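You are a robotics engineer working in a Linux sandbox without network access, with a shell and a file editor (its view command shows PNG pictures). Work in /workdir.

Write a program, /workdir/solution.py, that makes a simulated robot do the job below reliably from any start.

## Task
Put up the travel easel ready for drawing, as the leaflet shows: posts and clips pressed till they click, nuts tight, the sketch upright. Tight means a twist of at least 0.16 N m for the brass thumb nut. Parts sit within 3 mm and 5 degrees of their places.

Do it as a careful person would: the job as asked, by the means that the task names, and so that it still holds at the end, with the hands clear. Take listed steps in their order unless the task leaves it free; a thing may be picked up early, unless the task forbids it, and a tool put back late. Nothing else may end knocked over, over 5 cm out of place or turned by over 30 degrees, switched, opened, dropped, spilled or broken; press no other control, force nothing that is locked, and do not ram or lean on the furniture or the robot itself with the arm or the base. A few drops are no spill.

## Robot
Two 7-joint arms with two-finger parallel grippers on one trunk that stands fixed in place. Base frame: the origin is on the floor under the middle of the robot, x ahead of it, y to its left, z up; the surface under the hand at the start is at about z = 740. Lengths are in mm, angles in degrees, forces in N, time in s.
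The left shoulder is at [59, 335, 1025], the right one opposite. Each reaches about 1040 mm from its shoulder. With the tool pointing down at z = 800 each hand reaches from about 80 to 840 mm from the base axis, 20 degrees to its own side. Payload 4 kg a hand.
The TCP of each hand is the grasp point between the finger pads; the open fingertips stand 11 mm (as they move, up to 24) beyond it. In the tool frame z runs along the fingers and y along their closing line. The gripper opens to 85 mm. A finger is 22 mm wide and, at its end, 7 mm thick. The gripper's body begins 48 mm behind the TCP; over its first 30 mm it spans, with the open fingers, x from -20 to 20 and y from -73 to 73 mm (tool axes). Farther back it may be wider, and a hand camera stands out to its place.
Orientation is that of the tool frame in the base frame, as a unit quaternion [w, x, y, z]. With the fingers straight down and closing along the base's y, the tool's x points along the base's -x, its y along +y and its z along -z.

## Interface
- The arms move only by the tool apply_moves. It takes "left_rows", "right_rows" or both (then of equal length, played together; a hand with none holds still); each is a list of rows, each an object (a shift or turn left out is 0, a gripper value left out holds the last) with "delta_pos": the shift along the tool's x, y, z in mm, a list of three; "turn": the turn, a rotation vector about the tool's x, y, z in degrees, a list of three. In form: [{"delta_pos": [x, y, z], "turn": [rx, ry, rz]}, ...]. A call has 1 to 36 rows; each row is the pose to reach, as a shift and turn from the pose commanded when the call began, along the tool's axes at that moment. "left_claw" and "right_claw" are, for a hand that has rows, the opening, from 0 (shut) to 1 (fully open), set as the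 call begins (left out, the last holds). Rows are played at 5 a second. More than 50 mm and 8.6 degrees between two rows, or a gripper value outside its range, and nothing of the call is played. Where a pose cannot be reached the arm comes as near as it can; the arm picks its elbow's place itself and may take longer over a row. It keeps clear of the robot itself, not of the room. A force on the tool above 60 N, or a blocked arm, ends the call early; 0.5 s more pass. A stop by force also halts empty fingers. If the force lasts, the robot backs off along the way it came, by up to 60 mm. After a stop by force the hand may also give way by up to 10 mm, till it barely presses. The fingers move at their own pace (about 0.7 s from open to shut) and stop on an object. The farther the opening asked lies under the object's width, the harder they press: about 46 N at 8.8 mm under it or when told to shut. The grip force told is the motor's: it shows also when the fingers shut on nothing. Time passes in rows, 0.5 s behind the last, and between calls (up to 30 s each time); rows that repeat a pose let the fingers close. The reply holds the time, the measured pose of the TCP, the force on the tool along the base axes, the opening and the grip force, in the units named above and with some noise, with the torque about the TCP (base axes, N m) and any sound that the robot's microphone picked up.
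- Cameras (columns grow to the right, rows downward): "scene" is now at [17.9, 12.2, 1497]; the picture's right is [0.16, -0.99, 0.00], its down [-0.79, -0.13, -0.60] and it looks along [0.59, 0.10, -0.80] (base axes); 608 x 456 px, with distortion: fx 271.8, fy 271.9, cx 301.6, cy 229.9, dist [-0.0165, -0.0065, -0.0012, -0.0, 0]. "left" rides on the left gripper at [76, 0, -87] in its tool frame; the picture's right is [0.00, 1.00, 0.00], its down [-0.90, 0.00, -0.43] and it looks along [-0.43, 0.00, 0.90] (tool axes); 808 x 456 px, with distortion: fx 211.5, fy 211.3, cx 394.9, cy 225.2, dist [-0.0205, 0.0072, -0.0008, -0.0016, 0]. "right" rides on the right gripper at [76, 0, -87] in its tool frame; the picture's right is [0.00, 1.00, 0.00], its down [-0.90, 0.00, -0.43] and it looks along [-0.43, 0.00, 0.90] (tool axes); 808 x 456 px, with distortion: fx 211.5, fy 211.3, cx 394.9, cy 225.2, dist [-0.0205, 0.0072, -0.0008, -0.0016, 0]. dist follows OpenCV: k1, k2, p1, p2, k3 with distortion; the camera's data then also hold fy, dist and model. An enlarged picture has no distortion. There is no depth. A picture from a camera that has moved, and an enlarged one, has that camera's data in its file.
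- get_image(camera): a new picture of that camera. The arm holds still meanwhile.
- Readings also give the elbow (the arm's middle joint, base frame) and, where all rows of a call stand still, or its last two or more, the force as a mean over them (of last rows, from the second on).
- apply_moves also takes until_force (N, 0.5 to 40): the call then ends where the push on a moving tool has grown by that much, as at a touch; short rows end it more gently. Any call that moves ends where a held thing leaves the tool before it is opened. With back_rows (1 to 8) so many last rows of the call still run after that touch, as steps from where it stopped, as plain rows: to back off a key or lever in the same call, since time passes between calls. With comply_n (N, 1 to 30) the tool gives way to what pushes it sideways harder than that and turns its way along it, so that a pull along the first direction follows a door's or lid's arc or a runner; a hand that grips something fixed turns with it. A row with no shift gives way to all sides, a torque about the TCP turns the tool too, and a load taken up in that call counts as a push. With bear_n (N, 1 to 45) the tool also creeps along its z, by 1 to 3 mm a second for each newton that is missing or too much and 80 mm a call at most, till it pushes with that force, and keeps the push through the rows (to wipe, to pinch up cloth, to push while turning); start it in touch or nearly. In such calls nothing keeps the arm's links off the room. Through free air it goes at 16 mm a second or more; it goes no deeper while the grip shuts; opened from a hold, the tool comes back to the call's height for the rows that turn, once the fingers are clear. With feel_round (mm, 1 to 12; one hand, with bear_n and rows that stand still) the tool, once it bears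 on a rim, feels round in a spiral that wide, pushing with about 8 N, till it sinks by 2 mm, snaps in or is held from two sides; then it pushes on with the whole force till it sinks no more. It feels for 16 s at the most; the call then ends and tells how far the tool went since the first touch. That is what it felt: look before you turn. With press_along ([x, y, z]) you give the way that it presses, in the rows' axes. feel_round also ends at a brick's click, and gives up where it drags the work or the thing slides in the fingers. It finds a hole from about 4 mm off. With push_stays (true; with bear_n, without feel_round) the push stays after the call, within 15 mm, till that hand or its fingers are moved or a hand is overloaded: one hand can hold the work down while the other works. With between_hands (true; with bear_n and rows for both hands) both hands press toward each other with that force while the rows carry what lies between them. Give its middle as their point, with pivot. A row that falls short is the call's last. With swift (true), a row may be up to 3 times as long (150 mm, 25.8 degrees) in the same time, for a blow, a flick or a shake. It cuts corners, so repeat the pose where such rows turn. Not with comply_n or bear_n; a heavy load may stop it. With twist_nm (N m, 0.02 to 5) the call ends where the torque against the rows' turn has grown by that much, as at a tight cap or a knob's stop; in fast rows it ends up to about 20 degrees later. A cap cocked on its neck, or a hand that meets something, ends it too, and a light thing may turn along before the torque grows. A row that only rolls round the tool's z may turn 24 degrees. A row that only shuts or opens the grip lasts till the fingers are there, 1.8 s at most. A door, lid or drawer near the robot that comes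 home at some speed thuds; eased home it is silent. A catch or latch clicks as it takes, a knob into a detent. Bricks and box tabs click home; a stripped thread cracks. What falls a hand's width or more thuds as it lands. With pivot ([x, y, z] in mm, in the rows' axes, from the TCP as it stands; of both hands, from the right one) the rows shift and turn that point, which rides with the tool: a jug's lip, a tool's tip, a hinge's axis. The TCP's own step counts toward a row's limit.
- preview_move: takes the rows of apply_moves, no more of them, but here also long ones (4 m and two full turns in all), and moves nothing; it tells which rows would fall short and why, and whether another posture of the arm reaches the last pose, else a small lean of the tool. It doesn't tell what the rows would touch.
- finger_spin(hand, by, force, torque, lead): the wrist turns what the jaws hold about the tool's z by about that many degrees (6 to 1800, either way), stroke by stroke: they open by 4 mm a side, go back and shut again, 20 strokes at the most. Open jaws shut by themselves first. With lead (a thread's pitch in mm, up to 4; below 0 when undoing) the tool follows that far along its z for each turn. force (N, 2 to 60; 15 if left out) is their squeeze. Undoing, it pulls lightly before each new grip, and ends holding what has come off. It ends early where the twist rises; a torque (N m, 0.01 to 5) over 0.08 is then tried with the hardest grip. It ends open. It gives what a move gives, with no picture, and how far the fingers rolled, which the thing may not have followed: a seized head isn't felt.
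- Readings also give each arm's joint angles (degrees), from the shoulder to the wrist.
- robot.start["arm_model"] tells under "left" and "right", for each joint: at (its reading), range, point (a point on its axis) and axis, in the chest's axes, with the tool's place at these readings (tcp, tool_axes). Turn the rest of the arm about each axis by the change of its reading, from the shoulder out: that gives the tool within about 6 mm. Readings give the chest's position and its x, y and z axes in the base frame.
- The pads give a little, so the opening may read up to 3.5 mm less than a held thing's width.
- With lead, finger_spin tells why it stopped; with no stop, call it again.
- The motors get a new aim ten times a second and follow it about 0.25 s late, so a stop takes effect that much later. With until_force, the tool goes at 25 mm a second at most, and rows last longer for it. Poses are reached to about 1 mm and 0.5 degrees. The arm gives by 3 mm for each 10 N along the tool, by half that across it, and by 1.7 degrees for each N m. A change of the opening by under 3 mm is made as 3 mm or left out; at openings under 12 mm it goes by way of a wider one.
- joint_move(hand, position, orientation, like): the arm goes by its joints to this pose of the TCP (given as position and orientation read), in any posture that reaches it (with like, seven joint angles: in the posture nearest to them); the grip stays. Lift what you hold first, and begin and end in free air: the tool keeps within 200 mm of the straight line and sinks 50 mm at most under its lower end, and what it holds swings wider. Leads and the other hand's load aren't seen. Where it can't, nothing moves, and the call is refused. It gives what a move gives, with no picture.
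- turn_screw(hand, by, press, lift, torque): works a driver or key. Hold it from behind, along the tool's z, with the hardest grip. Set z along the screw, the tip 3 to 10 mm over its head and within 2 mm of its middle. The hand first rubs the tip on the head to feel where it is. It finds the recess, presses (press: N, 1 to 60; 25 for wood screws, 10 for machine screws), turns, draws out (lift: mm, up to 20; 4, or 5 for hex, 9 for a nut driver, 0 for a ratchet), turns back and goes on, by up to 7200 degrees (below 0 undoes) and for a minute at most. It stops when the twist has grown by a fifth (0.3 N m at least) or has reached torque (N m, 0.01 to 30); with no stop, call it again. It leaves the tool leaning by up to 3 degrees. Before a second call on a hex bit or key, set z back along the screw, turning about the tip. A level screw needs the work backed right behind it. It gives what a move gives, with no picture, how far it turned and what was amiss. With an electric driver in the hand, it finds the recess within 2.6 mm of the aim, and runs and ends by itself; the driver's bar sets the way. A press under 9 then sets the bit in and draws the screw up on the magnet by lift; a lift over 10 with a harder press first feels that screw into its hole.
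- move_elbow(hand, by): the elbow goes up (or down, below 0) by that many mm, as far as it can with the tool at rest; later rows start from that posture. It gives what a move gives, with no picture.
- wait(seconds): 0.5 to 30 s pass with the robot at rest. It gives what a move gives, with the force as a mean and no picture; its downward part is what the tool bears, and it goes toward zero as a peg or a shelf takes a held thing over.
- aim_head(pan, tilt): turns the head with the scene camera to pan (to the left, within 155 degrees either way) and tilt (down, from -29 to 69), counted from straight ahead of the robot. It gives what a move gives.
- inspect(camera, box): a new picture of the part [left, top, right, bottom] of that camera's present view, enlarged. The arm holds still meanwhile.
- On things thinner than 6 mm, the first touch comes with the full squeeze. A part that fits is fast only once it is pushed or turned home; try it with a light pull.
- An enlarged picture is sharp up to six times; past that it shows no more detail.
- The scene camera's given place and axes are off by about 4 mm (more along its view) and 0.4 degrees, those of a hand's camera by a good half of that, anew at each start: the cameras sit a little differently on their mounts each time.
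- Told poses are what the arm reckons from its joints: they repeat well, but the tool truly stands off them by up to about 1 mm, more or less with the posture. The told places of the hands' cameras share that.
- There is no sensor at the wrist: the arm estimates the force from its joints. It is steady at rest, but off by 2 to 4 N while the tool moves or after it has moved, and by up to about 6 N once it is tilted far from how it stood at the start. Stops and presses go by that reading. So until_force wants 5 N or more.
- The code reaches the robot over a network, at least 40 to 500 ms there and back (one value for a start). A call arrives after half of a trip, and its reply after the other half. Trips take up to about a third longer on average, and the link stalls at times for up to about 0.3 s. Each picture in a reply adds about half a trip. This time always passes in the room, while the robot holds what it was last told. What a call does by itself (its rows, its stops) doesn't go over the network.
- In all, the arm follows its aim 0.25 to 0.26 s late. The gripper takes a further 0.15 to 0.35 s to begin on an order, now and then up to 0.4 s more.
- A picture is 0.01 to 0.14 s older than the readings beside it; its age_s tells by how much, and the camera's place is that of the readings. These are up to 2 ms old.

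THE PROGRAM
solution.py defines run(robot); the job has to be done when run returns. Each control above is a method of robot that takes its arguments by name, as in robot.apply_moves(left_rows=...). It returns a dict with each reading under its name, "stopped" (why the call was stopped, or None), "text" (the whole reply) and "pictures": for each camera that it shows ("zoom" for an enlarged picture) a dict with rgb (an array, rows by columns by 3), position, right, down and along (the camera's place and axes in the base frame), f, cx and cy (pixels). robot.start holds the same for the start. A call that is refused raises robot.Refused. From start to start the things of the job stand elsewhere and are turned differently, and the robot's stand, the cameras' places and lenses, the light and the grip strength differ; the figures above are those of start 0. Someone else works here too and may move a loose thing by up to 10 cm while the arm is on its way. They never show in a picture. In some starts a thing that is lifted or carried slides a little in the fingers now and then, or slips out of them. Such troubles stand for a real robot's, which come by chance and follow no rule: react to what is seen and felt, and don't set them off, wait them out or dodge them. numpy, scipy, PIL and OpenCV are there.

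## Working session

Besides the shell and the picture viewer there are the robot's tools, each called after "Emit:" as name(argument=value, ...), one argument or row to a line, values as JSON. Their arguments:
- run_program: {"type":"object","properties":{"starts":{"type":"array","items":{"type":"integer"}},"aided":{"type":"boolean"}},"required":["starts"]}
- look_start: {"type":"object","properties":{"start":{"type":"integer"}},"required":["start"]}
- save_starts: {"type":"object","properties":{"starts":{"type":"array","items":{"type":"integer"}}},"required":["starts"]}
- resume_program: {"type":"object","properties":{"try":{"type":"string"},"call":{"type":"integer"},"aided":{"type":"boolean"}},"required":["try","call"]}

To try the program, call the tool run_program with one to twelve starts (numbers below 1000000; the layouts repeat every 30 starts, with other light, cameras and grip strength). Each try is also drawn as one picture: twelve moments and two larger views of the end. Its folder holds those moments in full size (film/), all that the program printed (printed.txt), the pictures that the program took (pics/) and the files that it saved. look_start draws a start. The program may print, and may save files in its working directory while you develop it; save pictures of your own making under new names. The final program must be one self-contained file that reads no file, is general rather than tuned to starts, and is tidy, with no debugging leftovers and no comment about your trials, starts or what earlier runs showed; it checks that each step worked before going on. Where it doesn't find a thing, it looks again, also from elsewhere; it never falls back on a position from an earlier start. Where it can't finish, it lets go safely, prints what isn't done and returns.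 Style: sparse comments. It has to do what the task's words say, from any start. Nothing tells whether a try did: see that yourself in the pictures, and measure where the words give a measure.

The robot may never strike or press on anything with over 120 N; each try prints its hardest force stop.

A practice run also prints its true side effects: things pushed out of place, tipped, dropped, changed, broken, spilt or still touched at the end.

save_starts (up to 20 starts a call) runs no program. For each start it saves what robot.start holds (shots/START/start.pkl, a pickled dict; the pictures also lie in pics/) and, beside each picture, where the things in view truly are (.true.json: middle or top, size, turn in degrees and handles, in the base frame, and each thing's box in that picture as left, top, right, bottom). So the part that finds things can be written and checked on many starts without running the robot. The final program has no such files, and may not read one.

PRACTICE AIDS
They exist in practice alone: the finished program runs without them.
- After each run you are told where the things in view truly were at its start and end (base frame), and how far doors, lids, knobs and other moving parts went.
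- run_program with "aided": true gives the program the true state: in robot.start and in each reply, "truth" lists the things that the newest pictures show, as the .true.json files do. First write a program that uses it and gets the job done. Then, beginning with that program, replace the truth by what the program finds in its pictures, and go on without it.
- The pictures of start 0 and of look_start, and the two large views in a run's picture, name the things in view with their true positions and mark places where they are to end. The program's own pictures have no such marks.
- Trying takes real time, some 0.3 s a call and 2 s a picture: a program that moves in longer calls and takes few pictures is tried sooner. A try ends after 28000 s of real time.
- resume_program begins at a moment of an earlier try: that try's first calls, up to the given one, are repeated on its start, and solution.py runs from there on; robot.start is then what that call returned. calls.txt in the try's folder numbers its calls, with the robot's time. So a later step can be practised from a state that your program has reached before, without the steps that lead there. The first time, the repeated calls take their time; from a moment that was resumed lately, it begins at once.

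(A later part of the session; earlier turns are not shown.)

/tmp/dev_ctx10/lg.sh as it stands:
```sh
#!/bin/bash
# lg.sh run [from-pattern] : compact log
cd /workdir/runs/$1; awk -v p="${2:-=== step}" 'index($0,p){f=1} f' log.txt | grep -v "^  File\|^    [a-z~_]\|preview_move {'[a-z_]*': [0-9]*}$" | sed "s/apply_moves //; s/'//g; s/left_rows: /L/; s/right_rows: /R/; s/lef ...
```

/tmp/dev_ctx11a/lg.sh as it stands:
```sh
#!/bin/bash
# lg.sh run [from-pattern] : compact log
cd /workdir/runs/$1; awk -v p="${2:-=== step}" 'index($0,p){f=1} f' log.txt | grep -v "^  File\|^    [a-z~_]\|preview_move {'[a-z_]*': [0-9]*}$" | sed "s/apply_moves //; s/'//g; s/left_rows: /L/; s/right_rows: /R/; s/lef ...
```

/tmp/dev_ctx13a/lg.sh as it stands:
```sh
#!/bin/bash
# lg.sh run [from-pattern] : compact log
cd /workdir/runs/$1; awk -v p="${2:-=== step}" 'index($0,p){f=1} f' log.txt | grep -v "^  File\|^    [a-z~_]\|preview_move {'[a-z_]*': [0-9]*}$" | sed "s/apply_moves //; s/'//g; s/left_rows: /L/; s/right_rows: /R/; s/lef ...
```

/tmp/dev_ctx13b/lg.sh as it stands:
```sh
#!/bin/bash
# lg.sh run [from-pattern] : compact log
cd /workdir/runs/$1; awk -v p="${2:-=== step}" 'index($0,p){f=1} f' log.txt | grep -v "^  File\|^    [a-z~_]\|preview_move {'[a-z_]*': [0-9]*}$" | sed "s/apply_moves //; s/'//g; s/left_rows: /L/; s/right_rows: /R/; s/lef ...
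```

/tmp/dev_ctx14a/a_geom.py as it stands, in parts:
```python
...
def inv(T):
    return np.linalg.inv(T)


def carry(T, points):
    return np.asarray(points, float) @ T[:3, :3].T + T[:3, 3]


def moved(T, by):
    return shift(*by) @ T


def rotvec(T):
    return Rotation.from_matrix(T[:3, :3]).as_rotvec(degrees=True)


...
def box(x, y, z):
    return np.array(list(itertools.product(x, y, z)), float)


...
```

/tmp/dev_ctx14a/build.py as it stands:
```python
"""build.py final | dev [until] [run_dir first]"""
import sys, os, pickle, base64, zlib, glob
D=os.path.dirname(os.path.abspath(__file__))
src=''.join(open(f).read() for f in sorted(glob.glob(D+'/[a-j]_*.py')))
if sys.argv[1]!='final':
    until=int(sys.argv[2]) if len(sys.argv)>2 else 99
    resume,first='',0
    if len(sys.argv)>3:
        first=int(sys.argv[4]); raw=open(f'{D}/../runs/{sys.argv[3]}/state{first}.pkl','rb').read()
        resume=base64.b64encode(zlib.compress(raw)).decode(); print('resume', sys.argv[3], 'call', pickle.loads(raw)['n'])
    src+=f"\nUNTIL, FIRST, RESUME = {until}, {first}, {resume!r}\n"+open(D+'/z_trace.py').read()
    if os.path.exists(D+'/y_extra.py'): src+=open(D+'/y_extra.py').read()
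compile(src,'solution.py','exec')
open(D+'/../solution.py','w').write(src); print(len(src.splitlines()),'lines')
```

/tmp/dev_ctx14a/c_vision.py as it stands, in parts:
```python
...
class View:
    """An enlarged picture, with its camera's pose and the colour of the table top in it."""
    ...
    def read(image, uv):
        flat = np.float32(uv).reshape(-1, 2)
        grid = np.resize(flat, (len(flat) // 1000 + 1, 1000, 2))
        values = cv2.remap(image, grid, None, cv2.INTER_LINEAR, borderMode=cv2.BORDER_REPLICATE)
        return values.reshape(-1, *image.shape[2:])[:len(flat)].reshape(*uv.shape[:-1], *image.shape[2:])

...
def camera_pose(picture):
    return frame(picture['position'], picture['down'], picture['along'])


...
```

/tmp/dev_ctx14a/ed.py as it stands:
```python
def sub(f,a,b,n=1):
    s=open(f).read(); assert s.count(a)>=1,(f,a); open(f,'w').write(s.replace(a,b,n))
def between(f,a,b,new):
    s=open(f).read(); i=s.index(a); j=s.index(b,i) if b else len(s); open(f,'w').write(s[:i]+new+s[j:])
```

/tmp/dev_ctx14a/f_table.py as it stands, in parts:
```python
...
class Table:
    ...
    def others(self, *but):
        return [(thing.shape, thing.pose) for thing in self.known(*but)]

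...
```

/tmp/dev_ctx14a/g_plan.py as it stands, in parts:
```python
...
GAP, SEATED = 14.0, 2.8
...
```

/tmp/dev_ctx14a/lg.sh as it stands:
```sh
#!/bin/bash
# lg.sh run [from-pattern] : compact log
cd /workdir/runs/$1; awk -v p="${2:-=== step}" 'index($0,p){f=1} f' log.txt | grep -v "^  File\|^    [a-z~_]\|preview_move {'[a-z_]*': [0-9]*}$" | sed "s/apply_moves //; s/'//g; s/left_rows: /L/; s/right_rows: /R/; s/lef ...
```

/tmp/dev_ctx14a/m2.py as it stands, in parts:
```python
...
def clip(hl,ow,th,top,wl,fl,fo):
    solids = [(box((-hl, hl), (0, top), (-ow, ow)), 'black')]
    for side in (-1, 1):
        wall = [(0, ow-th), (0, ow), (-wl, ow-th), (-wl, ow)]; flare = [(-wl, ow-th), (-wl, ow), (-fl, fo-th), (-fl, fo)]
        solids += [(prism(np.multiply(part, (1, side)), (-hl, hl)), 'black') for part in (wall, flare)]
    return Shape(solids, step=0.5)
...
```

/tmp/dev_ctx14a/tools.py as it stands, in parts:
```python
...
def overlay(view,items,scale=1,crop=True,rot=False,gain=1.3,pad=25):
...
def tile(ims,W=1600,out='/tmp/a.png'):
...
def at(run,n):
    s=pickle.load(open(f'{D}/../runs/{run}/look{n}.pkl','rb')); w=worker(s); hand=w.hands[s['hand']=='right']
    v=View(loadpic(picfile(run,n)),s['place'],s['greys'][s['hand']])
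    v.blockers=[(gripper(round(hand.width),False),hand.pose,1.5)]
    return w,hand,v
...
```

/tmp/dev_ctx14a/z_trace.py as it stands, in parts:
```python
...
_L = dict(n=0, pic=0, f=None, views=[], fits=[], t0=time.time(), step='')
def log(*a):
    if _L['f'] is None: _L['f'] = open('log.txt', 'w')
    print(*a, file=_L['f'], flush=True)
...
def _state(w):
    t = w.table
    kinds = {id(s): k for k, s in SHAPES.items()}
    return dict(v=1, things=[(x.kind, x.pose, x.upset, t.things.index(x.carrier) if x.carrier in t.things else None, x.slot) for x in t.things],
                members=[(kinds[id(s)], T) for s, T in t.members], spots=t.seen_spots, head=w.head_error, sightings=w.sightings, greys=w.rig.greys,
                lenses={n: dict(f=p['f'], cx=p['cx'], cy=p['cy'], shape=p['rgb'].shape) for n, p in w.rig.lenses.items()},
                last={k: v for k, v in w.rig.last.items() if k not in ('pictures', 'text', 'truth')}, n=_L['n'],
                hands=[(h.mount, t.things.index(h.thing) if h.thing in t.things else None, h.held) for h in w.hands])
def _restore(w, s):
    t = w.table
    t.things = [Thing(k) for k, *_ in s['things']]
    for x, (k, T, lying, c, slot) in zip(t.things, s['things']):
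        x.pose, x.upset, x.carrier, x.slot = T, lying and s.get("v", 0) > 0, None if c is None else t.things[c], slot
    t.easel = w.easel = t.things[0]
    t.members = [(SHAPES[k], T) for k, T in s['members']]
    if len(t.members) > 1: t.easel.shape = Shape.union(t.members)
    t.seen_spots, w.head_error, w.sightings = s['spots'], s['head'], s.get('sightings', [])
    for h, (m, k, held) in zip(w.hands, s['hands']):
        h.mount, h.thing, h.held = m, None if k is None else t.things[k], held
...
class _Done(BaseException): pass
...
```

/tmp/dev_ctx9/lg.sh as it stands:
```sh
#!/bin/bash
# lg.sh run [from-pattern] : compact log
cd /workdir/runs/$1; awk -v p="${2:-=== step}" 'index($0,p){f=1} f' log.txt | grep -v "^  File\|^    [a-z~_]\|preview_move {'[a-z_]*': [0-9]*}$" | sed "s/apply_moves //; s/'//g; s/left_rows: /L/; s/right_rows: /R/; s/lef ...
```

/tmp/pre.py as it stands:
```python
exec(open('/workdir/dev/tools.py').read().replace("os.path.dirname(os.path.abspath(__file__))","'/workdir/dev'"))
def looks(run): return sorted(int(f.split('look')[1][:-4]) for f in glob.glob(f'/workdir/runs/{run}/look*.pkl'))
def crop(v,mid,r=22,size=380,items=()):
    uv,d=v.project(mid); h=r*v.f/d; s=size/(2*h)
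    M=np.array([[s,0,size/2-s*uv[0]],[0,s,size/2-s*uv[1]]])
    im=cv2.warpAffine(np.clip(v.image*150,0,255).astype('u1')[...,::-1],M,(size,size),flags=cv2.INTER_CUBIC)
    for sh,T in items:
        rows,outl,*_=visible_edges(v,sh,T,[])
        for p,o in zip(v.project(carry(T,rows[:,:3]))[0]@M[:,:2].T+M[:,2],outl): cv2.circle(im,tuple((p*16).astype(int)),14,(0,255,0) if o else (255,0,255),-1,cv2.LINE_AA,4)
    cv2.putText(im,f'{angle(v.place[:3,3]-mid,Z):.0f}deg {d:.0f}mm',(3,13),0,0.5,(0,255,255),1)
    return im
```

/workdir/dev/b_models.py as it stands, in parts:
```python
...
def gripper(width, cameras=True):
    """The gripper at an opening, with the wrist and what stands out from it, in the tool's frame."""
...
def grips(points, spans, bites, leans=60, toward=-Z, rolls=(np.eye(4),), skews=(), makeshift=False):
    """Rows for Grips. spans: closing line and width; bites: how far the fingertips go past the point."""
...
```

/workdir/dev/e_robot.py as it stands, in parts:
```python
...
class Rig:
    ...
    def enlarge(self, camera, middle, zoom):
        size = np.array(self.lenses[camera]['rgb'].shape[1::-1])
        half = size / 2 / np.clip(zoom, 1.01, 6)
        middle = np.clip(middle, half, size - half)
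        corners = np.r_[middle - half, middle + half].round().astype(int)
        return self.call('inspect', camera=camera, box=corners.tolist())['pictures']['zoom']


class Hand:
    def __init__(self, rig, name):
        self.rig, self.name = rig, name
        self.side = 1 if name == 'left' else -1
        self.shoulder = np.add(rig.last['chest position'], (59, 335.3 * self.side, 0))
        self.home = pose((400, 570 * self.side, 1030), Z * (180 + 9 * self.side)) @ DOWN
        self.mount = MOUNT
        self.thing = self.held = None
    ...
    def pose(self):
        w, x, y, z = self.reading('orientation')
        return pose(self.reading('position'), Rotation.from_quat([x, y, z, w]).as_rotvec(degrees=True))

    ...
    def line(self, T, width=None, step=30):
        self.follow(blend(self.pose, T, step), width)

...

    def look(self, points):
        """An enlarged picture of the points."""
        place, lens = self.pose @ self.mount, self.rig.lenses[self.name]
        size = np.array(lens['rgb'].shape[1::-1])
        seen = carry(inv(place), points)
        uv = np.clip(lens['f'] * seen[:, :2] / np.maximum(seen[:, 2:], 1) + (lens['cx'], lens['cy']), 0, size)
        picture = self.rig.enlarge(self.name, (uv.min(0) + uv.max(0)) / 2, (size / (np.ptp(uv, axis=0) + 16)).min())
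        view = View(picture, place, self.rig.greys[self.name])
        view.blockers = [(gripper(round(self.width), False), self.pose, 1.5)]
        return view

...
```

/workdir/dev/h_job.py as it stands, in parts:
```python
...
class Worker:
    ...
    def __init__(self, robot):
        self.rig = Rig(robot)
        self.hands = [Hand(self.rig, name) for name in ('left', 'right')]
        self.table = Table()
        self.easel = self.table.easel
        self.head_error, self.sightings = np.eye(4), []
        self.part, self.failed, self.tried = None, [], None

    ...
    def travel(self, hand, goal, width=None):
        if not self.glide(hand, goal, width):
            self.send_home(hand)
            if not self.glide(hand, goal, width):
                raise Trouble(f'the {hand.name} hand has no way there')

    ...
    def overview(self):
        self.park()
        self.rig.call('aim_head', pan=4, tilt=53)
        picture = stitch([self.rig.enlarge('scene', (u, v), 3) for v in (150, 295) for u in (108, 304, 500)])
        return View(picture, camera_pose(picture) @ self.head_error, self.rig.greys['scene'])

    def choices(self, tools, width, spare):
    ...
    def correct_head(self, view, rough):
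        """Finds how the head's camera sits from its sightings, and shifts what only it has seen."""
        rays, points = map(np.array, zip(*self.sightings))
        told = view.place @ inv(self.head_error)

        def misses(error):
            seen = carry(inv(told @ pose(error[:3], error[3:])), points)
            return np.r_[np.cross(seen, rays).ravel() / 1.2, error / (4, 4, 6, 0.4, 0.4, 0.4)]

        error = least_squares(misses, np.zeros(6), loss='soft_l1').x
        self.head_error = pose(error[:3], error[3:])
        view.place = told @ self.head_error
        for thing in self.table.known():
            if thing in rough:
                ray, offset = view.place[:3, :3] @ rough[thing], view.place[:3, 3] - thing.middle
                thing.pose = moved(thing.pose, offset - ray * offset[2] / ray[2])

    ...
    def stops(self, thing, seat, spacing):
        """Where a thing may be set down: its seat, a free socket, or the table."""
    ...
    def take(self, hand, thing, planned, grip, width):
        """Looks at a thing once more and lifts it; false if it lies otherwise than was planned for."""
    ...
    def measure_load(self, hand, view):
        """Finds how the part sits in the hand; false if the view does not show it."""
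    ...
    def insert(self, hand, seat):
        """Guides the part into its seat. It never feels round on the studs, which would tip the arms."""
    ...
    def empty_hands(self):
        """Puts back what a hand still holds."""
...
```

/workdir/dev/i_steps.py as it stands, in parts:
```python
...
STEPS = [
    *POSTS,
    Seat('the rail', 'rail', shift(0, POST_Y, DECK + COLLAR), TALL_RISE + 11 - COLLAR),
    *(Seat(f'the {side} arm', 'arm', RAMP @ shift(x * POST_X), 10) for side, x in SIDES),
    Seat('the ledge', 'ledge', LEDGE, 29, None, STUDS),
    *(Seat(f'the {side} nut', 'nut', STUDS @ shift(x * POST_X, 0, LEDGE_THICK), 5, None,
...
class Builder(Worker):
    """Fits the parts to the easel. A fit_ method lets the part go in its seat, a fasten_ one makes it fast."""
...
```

View /workdir/runs/035_start197/film.png

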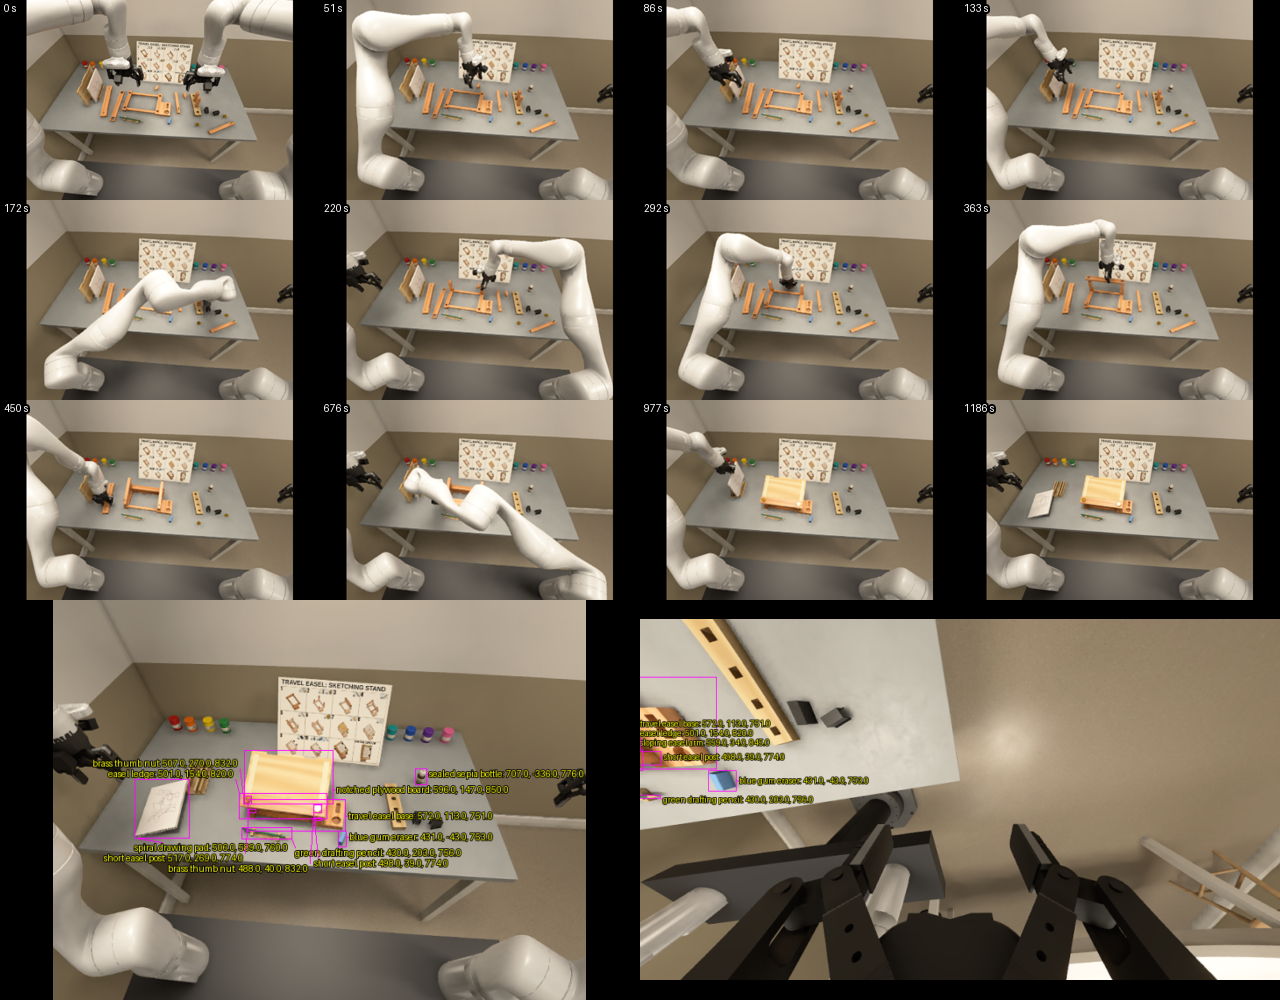

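```bash
cd /workdir/dev; cat > /tmp/t197.py <<'EOF'
exec(open('/tmp/pre.py').read())
run='035_start197'
print([n for n in looks(run) if 285<n<335])
ims=[]
for n in (290,297,299,305,307,329):
    w,hand,v=at(run,n)
    items=[]
    if hand.thing:
        w.measure_load(hand,v); items=[(hand.thing.shape,hand.pose@hand.held)]
        print(n,hand.held[:3,3],rotvec(hand.held))
    ims.append(overlay(v,items+w.table.others(),1,crop=False,gain=1.1))
tile(ims,1630)
EOF
python /tmp/t197.py
```

```text
[287, 290, 297, 299, 305, 307, 312, 317, 322, 329]
297 [-51.76  -4.14 143.45] [-88.64 -19.36 -19.52]
299 [-51.63  -4.15 143.51] [-88.67 -19.32 -19.4 ]
305 [-56.12  -4.2  148.5 ] [-88.36 -21.2  -21.22]
307 [-56.09  -4.18 148.36] [-88.37 -21.12 -21.17]
329 [-58.88  -4.22 152.09] [-88.39 -21.23 -21.08]
```

View /tmp/a.png

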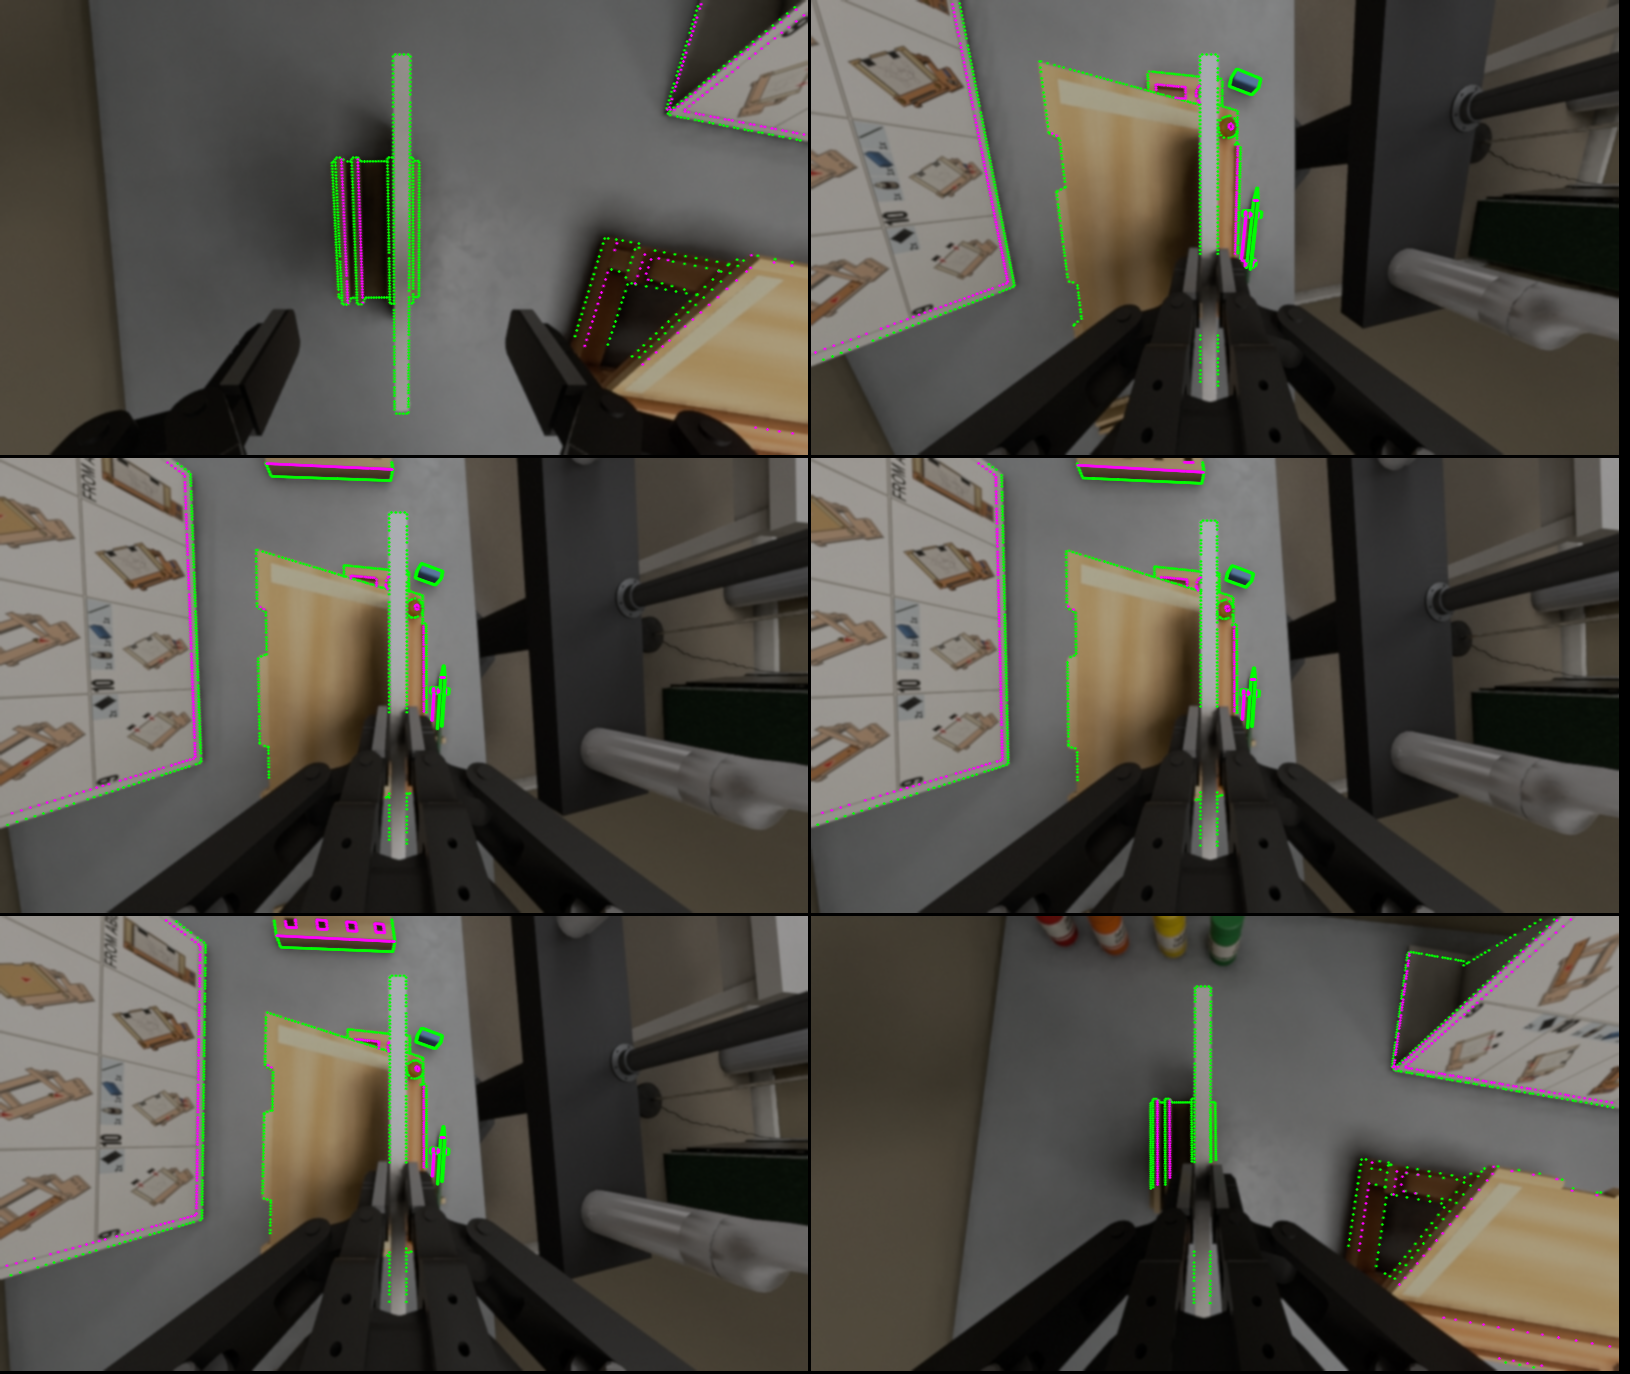

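```bash
cd /workdir/dev; f(){ grep -v "^> \(measure\|let_go\|put\|insert\|check\)" | sed 's/ j\[[-0-9,]*\]//; s/the commanded pose.*//'; }; ./lg.sh 035_start200 "=== step 9" 170 | f | head -16; echo; ./lg.sh 035_start201 "=== step 2" 170 | f | head -48; echo;  ./lg.sh 035_start202 "=== step 7" 170 | f | head -64
```

```text
=== step 9 the right nut call 219 real 729
> attempt the right nut 
   plan nut at [369.  22. 747.] up [  0   0 100] cost 0.2 0.4s [(0, 1, L, 0, 0.0, 0.2)]
> take left nut   
> send_home right
   #221 {R21, claw: 1.0} t601 p[472.0,-410.6,1006.0] F[0.1,1.3,-1.7] w85.2 g0.0
   #222 {R8, claw: 1.0} t603 p[399.9,-569.4,1031.2] F[0.1,2.3,-0.5] w85.2 g0.1
   #223 joint_move {hand: right, position: [400.0, -570.0, 1030.0], orientation: [-0.0, 1.0, -0.08, -0.0], like: [-35, 20, 0, 88, 0, 72, 26]} t606 p[400.5,-570.2,1030.1] 
   #225 {L20, claw: 1.0} t610 p[368.1,21.9,837.8] F[0.0,1.7,-0.5] w85.2 g0.0
   #227 {L5, claw: 0.4} t612 p[367.2,21.9,799.0] F[-1.4,-0.4,1.7] w34.0 g0.0
   #228 {L13, until_force: 9} t616 p[367.4,22.0,767.0] F[-0.4,1.5,3.2] w34.0 g0.1
     feel left 0.2
   #229 {L1, claw: 0.0} t617 p[367.4,22.0,767.1] F[-0.4,1.5,3.5] w23.6 g41.1
   #230 {L5} t619 p[367.2,22.4,802.0] F[0.2,0.5,-0.3] w23.6 g40.6
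     fits 0.88/0.91 0.90/0.91 0.31/0.72 0.39/0.39 0.89/0.91 0.28/0.71
     took True [-0.1  0.1 27.1] r[127.2 127.3  -0.2]

=== step 2 the left short post call 75 real 301
> attempt the left short post 
   plan short post at [ 340. -295.  750.] up [100   0   0] cost 7.7 0.9s [(0, 143, R, 105, 0.4, 0.3), (143, 1, L, 45, 1.1, 2.4)]
   plan short post at [675. -33. 750.] up [100   0   0] cost 7.7 0.9s [(0, 143, R, 90, 0.4, 0.2), (143, 1, L, 45, 1.1, 2.4)]
> take right short post   
   #77 {R8, claw: 1.0} t166 p[672.1,-35.2,838.3] F[-2.0,-0.2,0.1] w85.3 g0.0
   #79 {R5, claw: 0.35} t170 p[670.9,-33.8,800.9] F[-1.2,0.3,0.0] w29.9 g0.1
   #80 {R13, until_force: 9} t173 p[670.4,-33.8,768.1] F[-1.8,0.1,1.8] w29.9 g0.1
     feel left -0.4
   #81 {R1, claw: 0.0} t174 p[670.4,-33.7,768.3] F[-2.0,0.2,2.1] w20.0 g41.8
   #82 {R5} t176 p[670.3,-34.4,803.7] F[-0.2,-0.8,-0.2] w20.0 g42.3
     fits 0.97/0.91 0.33/0.77 0.70/0.85 0.53/0.89 0.42/0.78 0.70/0.85 0.42/0.80 0.35/0.73 0.67/0.81 0.47/0.76 0.48/0.81 0.68/0.81 0.49/0.77 0.31/0.72
     took True [14.9  0.  18.2] r[ 127.     0.1 -127.5]
> lay_down right 
   #84 {R21} t181 p[664.6,-122.3,781.8] F[-0.6,0.0,0.1] w20.0 g41.9
     fits 0.99/0.86
     held [14.5 -0.  18.3] r[ 127.1    0.1 -127.5]
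   #86 {R2} t183 p[665.1,-122.2,776.7] F[-0.5,-1.7,1.4] w20.0 g41.4
   #87 {R8, until_force: 6} t185 p[665.2,-122.2,768.0] F[-0.2,-1.5,3.7] w20.0 g41.0
     feel left 1.1
   #88 {R1, claw: 0.35} t186 p[665.2,-122.2,766.8] F[-0.9,1.0,1.1] w29.6 g0.0
   #89 {R6} t188 p[665.0,-122.4,837.3] F[-1.6,-0.6,0.5] w29.6 g0.0
   plan short post at [ 665. -125.  750.] up [100   0   0] cost 3.6 0.7s [(0, 1, L, 45, 1.1, 2.4)]
> take left short post   
> send_home right
   #91 {R16, claw: 1.0} t193 p[401.0,-571.3,1029.3] F[-1.3,-0.4,0.4] w84.7 g0.2
   #93 {L21, claw: 1.0} t198 p[666.5,-57.4,816.5] F[1.4,-2.5,-0.2] w85.3 g0.0
   #94 {L2, claw: 1.0} t199 p[666.1,-55.9,814.7] F[1.9,-2.8,-0.5] w85.3 g0.2
   #96 {L5, claw: 0.35} t202 p[666.2,-85.6,787.8] F[1.4,-3.5,-1.2] w30.4 g0.0
   #97 {L12, until_force: 9} t206 p[666.4,-108.0,764.9] F[2.4,-2.3,0.0] w30.4 g0.2
     feel left -0.6
   #98 {L1, claw: 0.0} t207 p[666.5,-108.0,765.1] F[2.6,-2.2,0.0] w0.0 g30.9
   #99 {L1, claw: 0.35} t208 p[666.5,-108.0,765.0] F[2.5,-2.4,0.1] w29.9 g0.1
   #100 {L6} t210 p[666.8,-58.0,814.5] F[2.0,-2.4,-1.1] w29.9 g0.1
! take: the short post did not come between the fingers
     fits 0.91/0.97 0.70/0.85 0.71/0.85 0.35/0.66 0.37/0.79 0.71/0.85 0.33/0.66 0.63/0.84 0.63/0.84 0.34/0.70 0.28/0.79 0.63/0.84 0.33/0.72 0.68/0.88
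! attempt: the short post did not come between the fingers
> attempt the left short post 
> find_lost 
> survey 
> send_home left
   #102 {L21, claw: 1.0} t215 p[401.8,572.0,1028.4] F[1.3,-0.8,-1.3] w85.3 g0.3
   #103 {L2} t216 p[400.7,569.8,1029.9] F[1.4,-0.1,-1.1] w85.3 g0.1
   #104 {L2, claw: 1.0} t217 p[400.0,569.7,1029.9] F[0.6,-0.2,-0.4] w85.3 g0.1
   #105 aim_head {pan: 4, tilt: 53}
   #113 {R17, claw: 1.0} t227 p[682.1,-54.7,968.7] F[-2.3,-0.7,0.4] w84.7 g0.2
   plan short post at [ 340. -295.  750.] up [100   0   0] cost 7.8 1.4s [(0, 151, R, 105, 0.4, 0.3), (151, 1, R, 45, 1.2, 2.4)]
   plan short post at [681. -56. 750.] up [100   0   0] cost 3.8 1.2s [(0, 1, L, 60, 0.7, 3.1)]

=== step 7 the ledge call 178 real 460
> attempt the ledge 
   plan ledge at [370. 349. 753.] up [  0   0 100] cost 5.0 0.3s [(0, 1, R, 15, 2.9, 2.1)]
> take right ledge   
   #180 {R21, claw: 1.0} t376 p[329.3,302.5,848.3] F[0.7,-1.6,-3.0] w84.8 g0.1
   #181 {R5, claw: 1.0} t377 p[312.0,349.9,832.7] F[-0.4,-1.0,-1.3] w84.8 g0.1
! take: the ledge is not where it was
     fits 0.00/0.00 0.12/0.00 0.12/0.00 0.12/0.00 0.12/0.00 0.12/0.00 0.00/0.00 0.04/0.00 0.04/0.00 0.04/0.00 0.00/0.00 0.00/0.00
! attempt: the ledge is not where it was
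> attempt the ledge 
> find_lost 
> survey 
> send_home right
   #184 {R21, claw: 1.0} t384 p[456.7,-267.0,975.7] F[-0.7,-1.2,-0.4] w84.8 g0.1
   #185 {R14, claw: 1.0} t387 p[399.8,-569.4,1029.8] F[-0.3,-0.2,0.5] w84.8 g0.1
   #186 aim_head {pan: 4, tilt: 53}
   #194 {R21, claw: 1.0} t397 p[419.5,2.6,990.2] F[1.2,-1.1,-0.4] w84.8 g0.1
   #195 {R9, claw: 1.0} t400 p[427.4,269.1,973.1] F[1.5,-0.5,-2.4] w84.8 g0.0
   plan ledge at [428. 268. 753.] up [  0   0 100] cost 11.6 0.5s [(0, 116, R, 30, 4.3, 1.5), (116, 1, R, 0, 1.1, 1.1)]
> take right ledge   
   #199 {R19, claw: 1.0} t408 p[312.0,273.4,826.5] F[1.4,-3.0,-1.7] w84.8 g0.1
     fits 0.97/0.99 0.71/0.94 0.71/0.94 0.34/1.00 0.52/0.83 0.71/0.94 0.33/0.95 0.92/0.99 0.71/0.95 0.71/0.95 0.43/0.81 0.33/0.96 0.71/0.95 0.34/0.95
     took False 
   plan ledge at [429. 269. 753.] up [  0   0 100] cost inf 0.3s []
   plan ledge at [429. 269. 753.] up [  0   0 100] cost inf 0.8s []
> drag ledge
> send_home right
   #202 {R21, claw: 1.0} t417 p[477.2,-242.8,973.3] F[0.5,1.1,-0.7] w84.8 g0.0
   #203 {R15, claw: 1.0} t421 p[399.1,-569.1,1031.2] F[0.0,-1.4,0.4] w84.8 g0.1
   #205 {L13, claw: 0.0} t424 p[439.8,273.7,862.0] F[0.2,-2.3,0.6] w0.0 g36.9
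   #206 {L4} t426 p[432.2,261.0,801.3] F[-1.2,-1.2,-0.8] w0.0 g36.6
   #207 {L9, until_force: 6} t428 p[431.6,258.5,788.5] F[-0.5,-1.3,-0.7] w0.0 g36.6 STOP stopped in row 8 (left hand): the force on the tool c
     feel left 2.8
   #208 {L6, bear_n: 6.2, press_along: [0.26, 0.0, 0.97]} t430 p[431.6,258.9,788.2] F[0.1,-3.0,6.2] w0.0 g36.6
   #209 {L18, until_force: 16} t435 p[501.5,259.3,788.2] F[-0.6,-2.9,8.4] w0.0 g36.6
   #210 {L6} t436 p[510.2,275.4,852.4] F[-0.3,-1.5,0.7] w0.0 g36.5
   #211 {L2} t438 p[510.2,275.2,855.3] F[0.8,-2.5,-0.8] w0.0 g36.0
! attempt: the ledge could not be gripped where it lay
> attempt the ledge 
> find_lost 
> survey 
> send_home left
   #213 {L13, claw: 1.0} t441 p[399.7,570.2,1029.1] F[0.3,-0.8,-0.1] w85.1 g0.2
   #214 aim_head {pan: 4, tilt: 53}
   #222 {L15, claw: 1.0} t449 p[497.0,210.8,966.1] F[-0.7,-2.1,0.6] w85.1 g0.1
   plan ledge at [497. 269. 753.] up [  0   0 100] cost 2.0 0.2s [(0, 1, L, 15, 0.6, 1.4)]
> take left ledge   
> send_home left
   #226 {L15, claw: 1.0} t456 p[399.2,570.3,1029.2] F[-0.5,-2.2,-0.4] w85.1 g0.1
   #228 {L14, claw: 1.0} t459 p[555.4,265.5,833.0] F[1.1,0.6,-2.2] w85.1 g0.1
   #230 {L5, claw: 0.61} t463 p[546.2,268.0,796.5] F[0.0,0.1,0.2] w52.4 g0.0
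   #231 {L13, until_force: 9} t467 p[537.5,267.6,766.1] F[0.4,-0.3,-0.1] w52.4 g0.1
     feel left 0.3
   #232 {L1, claw: 0.0} t468 p[537.5,267.6,766.1] F[0.7,-1.9,3.3] w42.0 g45.9
   #233 {L5} t470 p[537.7,267.3,801.3] F[-0.5,-0.1,-1.2] w42.0 g46.1
     fits 0.99/0.98 0.79/0.97 0.79/0.97 0.54/0.96 0.42/0.81 0.80/0.97 0.42/0.96 0.58/0.94 0.58/0.94 0.57/0.95 0.47/0.94 0.58/0.94 0.53/0.95 0.54/0.93
     took True [-32.5  -1.1  35.5] r[178.2   0.7 -23. ]
   #235 {L20} t475 p[324.3,64.0,871.9] F[0.1,-1.5,-0.7] w42.0 g46.4
> aim left the ledge
     fits 0.98/0.99
     held [-33.   -1.3  35.7] r[178.2   0.5 -23. ]
     fits 0.89/0.96 0.87/0.96 0.79/0.95 0.75/0.90 0.89/0.95 0.88/0.96
     easel [425.8  97.6 740.1] r[  0.   -0.  -93.2]
   #237 {L2} t477 p[330.3,61.3,862.7] F[0.4,-1.7,-0.1] w42.0 g45.7
```

```bash
cd /workdir/dev; cat > /tmp/t_s.py <<'EOF'
import re,glob,numpy as np
from scipy.spatial.transform import Rotation as R
def pr(l):
    a=re.findall(r'\[([^\]]*)\]',l); return np.array(a[0].split(),float),R.from_rotvec(np.array(a[1].split(),float),degrees=True)
out=[]
for f in sorted(glob.glob('/workdir/runs/029*/log.txt')+glob.glob('/workdir/runs/03*/log.txt')):
    L=open(f).read().splitlines(); kind=None; prev=None
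    for i,l in enumerate(L):
        m=re.match(r'> take (left|right) (\w+)',l)
        if m: kind=m[2]; side=m[1]
        if kind not in('board','pad'): continue
        if l.strip().startswith('took True'): prev=pr(l)
        if l.strip().startswith('held') and prev:
            cur=pr(l); sup=[float(x.split('/')[0]) for x in L[i-1].split()[1:]]
            c=np.array([0,135,3]); d=np.linalg.norm(cur[0]+cur[1].apply(c)-prev[0]-prev[1].apply(c))
            out.append((round(d,1),round(np.degrees((cur[1]*prev[1].inv()).magnitude()),1),sup,kind,side,f.split('/')[3])); prev=cur
print(len(out), sum(o[4]=='right' for o in out))
for o in sorted(out,key=lambda o:-max(o[0],o[1]))[:32]: print(*o)
print(sorted(o[2][0] for o in out)[:30])
EOF
python /tmp/t_s.py
```

```text
124 0
14.1 2.3 [0.6, 0.76, 0.79, 0.73, 0.81, 0.74] board left 032_start186
3.7 12.4 [0.78, 0.77, 0.76, 0.84, 0.75, 0.73] board left 030_start163
9.4 9.9 [0.6, 0.9, 0.91, 0.87] pad left 035_start197
9.2 2.5 [0.74, 0.71, 0.79, 0.62, 0.75, 0.71] board left 030_start158
8.9 0.3 [0.7, 0.65, 0.68, 0.68, 0.73, 0.72] board left 031_start173
8.7 2.3 [0.76, 0.83, 0.66, 0.65, 0.84, 0.76] board left 033_start195
7.3 8.0 [0.66, 0.79, 0.72, 0.75, 0.78, 0.65] board left 030_start163
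7.4 0.2 [0.72, 0.78, 0.63, 0.63, 0.78, 0.71] board left 033_start187
7.4 2.4 [0.67, 0.93, 0.92, 0.98] pad left 035_start197
7.3 0.2 [0.74, 0.74, 0.76, 0.81, 0.76, 0.72] board left 033_start187
5.2 2.7 [0.68, 0.71, 0.71, 0.84, 0.84, 0.75] board left 030_start167
3.4 5.0 [0.75, 0.91, 0.75, 0.71] board left 033_start189
4.9 2.6 [0.72, 0.67, 0.71, 0.68, 0.7, 0.68] board left 031_start177
4.3 4.7 [0.82, 1.0, 0.91, 0.99] pad left 033_start194
4.6 0.2 [0.61, 0.72, 0.79, 0.79, 0.78, 0.71] board left 033_start196
4.6 0.1 [0.68, 0.95, 0.92, 0.92] pad left 035_start197
4.4 2.6 [0.73, 0.73, 0.7, 0.84, 0.85, 0.81] board left 031_start170
3.6 2.5 [0.72, 0.76, 0.76, 0.71, 0.73, 0.63] board left 033_start194
3.3 2.4 [0.7, 0.57, 0.76, 0.76, 0.76, 0.68] board left 032_start178
3.2 0.3 [0.8, 0.87, 0.68, 0.67, 0.87, 0.71] board left 030_start160
1.4 2.4 [0.85, 0.93, 0.84, 0.77] board left 033_start189
1.6 2.3 [0.73, 0.76, 0.69, 0.7, 0.73, 0.68] board left 035_start198
1.6 0.3 [0.8, 0.8, 0.71, 0.87, 0.87, 0.72] board left 029_start151
1.5 0.4 [1.0] pad left 029_start145
1.5 0.9 [0.74, 0.67, 0.73, 0.68, 0.66, 0.74] board left 033_start194
1.3 0.5 [1.0] pad left 030_start165
1.3 0.3 [0.79, 0.86, 0.65, 0.7, 0.72, 0.88] board left 032_start185
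1.1 0.5 [0.99] pad left 033_start191
1.0 0.2 [1.0] pad left 031_start172
0.7 0.0 [0.84, 0.8, 0.75, 0.7, 0.79, 0.85] board left 032_start186
0.1 0.6 [0.81, 0.67, 0.68, 0.67, 0.87, 0.78] board left 029_start155
0.6 0.4 [0.83, 0.83, 0.68, 0.66, 0.83, 0.67] board left 031_start172
[0.6, 0.6, 0.61, 0.66, 0.67, 0.68, 0.68, 0.69, 0.7, 0.7, 0.7, 0.71, 0.72, 0.72, 0.72, 0.72, 0.72, 0.72, 0.72, 0.72, 0.73, 0.73, 0.73, 0.73, 0.73, 0.73, 0.73, 0.74, 0.74, 0.74]
```

```bash
cd /workdir/dev; cat > /tmp/e2.py <<'EOF'
import sys; sys.path.insert(0,'/workdir/dev')
from ed import *
sub('e_robot.py', '''box=corners.tolist())['pictures']['zoom']
''', '''box=corners.tolist())['pictures']['zoom']

    def look(self, camera, place, points):
        """An enlarged view of the points from a camera that stands at this place."""
        lens, seen = self.lenses[camera], carry(inv(place), points)
        size = np.array(lens['rgb'].shape[1::-1])
        uv = np.clip(lens['f'] * seen[:, :2] / np.maximum(seen[:, 2:], 1) + (lens['cx'], lens['cy']), 0, size)
        picture = self.enlarge(camera, (uv.min(0) + uv.max(0)) / 2, (size / (np.ptp(uv, axis=0) + 16)).min())
        return View(picture, place, self.greys[camera])
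''')
between('e_robot.py', '''    def look(self, points):''', '''        view.blockers = [(gripper(round(self.width), False)''', '''    def look(self, points):
        view = self.rig.look(self.name, self.pose @ self.mount, points)
''')
sub('h_job.py', '''        self.head_error, self.sightings = np.eye(4), []
''', '''        self.head, self.head_error, self.sightings = None, np.eye(4), []
''')
sub('h_job.py', '''        return View(picture, camera_pose(picture) @ self.head_error, self.rig.greys['scene'])
''', '''        self.head = camera_pose(picture)
        return View(picture, self.head @ self.head_error, self.rig.greys['scene'])
''')
sub('h_job.py', '''        told = view.place @ inv(self.head_error)

''', '''
''')
sub('h_job.py', "inv(told @ pose(", "inv(self.head @ pose(")
sub('h_job.py', "view.place = told @ self.head_error", "view.place = self.head @ self.head_error")
sub('z_trace.py', "head=w.head_error,", "head=w.head_error, told=w.head,")
sub('z_trace.py', "    t.seen_spots, w.head_error,", "    w.head = s.get('told')\n    t.seen_spots, w.head_error,")
EOF
python /tmp/e2.py; sed -n '/def correct_head/,/def confirm/p' h_job.py; cat > lab2.py <<'EOF'

# ---- DEV: held sheets seen from the head
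import random
def _lab2(self, seat):
    w = self; rng = random.Random(int(w.easel.pose[0, 3] * 100))
    for seat in STEPS[10:12]:
        thing = next(t for t in w.table.things if t.kind == seat.kind)
        for n in range(3):
            try:
                plan = w.plan([thing], seat); start, stop, hand, g = plan.legs[0]; hand = w.hands[hand]
                grip = plan.grips.poses[g]
                off = pose((rng.uniform(-6, 6), 0, rng.uniform(-9, 0)), (0, rng.uniform(-14, 14), 0)) if n else np.eye(4)
                if not w.take(hand, thing, plan.stops[start][0], grip @ off, plan.grips.widths[g]): print('no take'); continue
                true = hand.held.copy(); hand.held = off @ true
                tool = w.easel.pose @ seat.release @ inv(hand.held)
                w.travel(hand, moved(tool, Z * (seat.depth + GAP + 10)))
                home = w.easel.pose @ seat.release
                corners = np.vstack([carry(T, thing.shape.corners) for T in (home, hand.pose @ hand.held)])
                view = hand.look((corners[:, None] + box((-25, 25), (-25, 25), (0,))).reshape(-1, 3)); k = _L['n']
                front = w.rig.look('scene', w.head @ w.head_error, carry(hand.pose @ hand.held, thing.shape.middle + 1.25 * (thing.shape.corners - thing.shape.middle)))
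                pickle.dump(dict(true=true, off=off, kind=seat.kind), open(f'sheet{k}.pkl', 'wb')); _L['views'] = []
                hand.held = true
                hand.line(moved(hand.pose, Z * 30))
                keep, w.measure_load = w.measure_load, lambda *a: True
                w.empty_hands(); w.measure_load = keep
            except Trouble as e:
                print(seat.kind, n, e); break
    raise _Done()
Builder.put = _lab2
EOF
cp lab2.py y_extra.py; python build.py dev; rm y_extra.py
```

```text
    def correct_head(self, view, rough):
        """Finds how the head's camera sits from its sightings, and shifts what only it has seen."""
        rays, points = map(np.array, zip(*self.sightings))

        def misses(error):
            seen = carry(inv(self.head @ pose(error[:3], error[3:])), points)
            return np.r_[np.cross(seen, rays).ravel() / 1.2, error / (4, 4, 6, 0.4, 0.4, 0.4)]

        error = least_squares(misses, np.zeros(6), loss='soft_l1').x
        self.head_error = pose(error[:3], error[3:])
        view.place = self.head @ self.head_error
        for thing in self.table.known():
            if thing in rough:
                ray, offset = view.place[:3, :3] @ rough[thing], view.place[:3, 3] - thing.middle
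                thing.pose = moved(thing.pose, offset - ray * offset[2] / ray[2])

    def confirm(self, view, finds):
2247 lines
```

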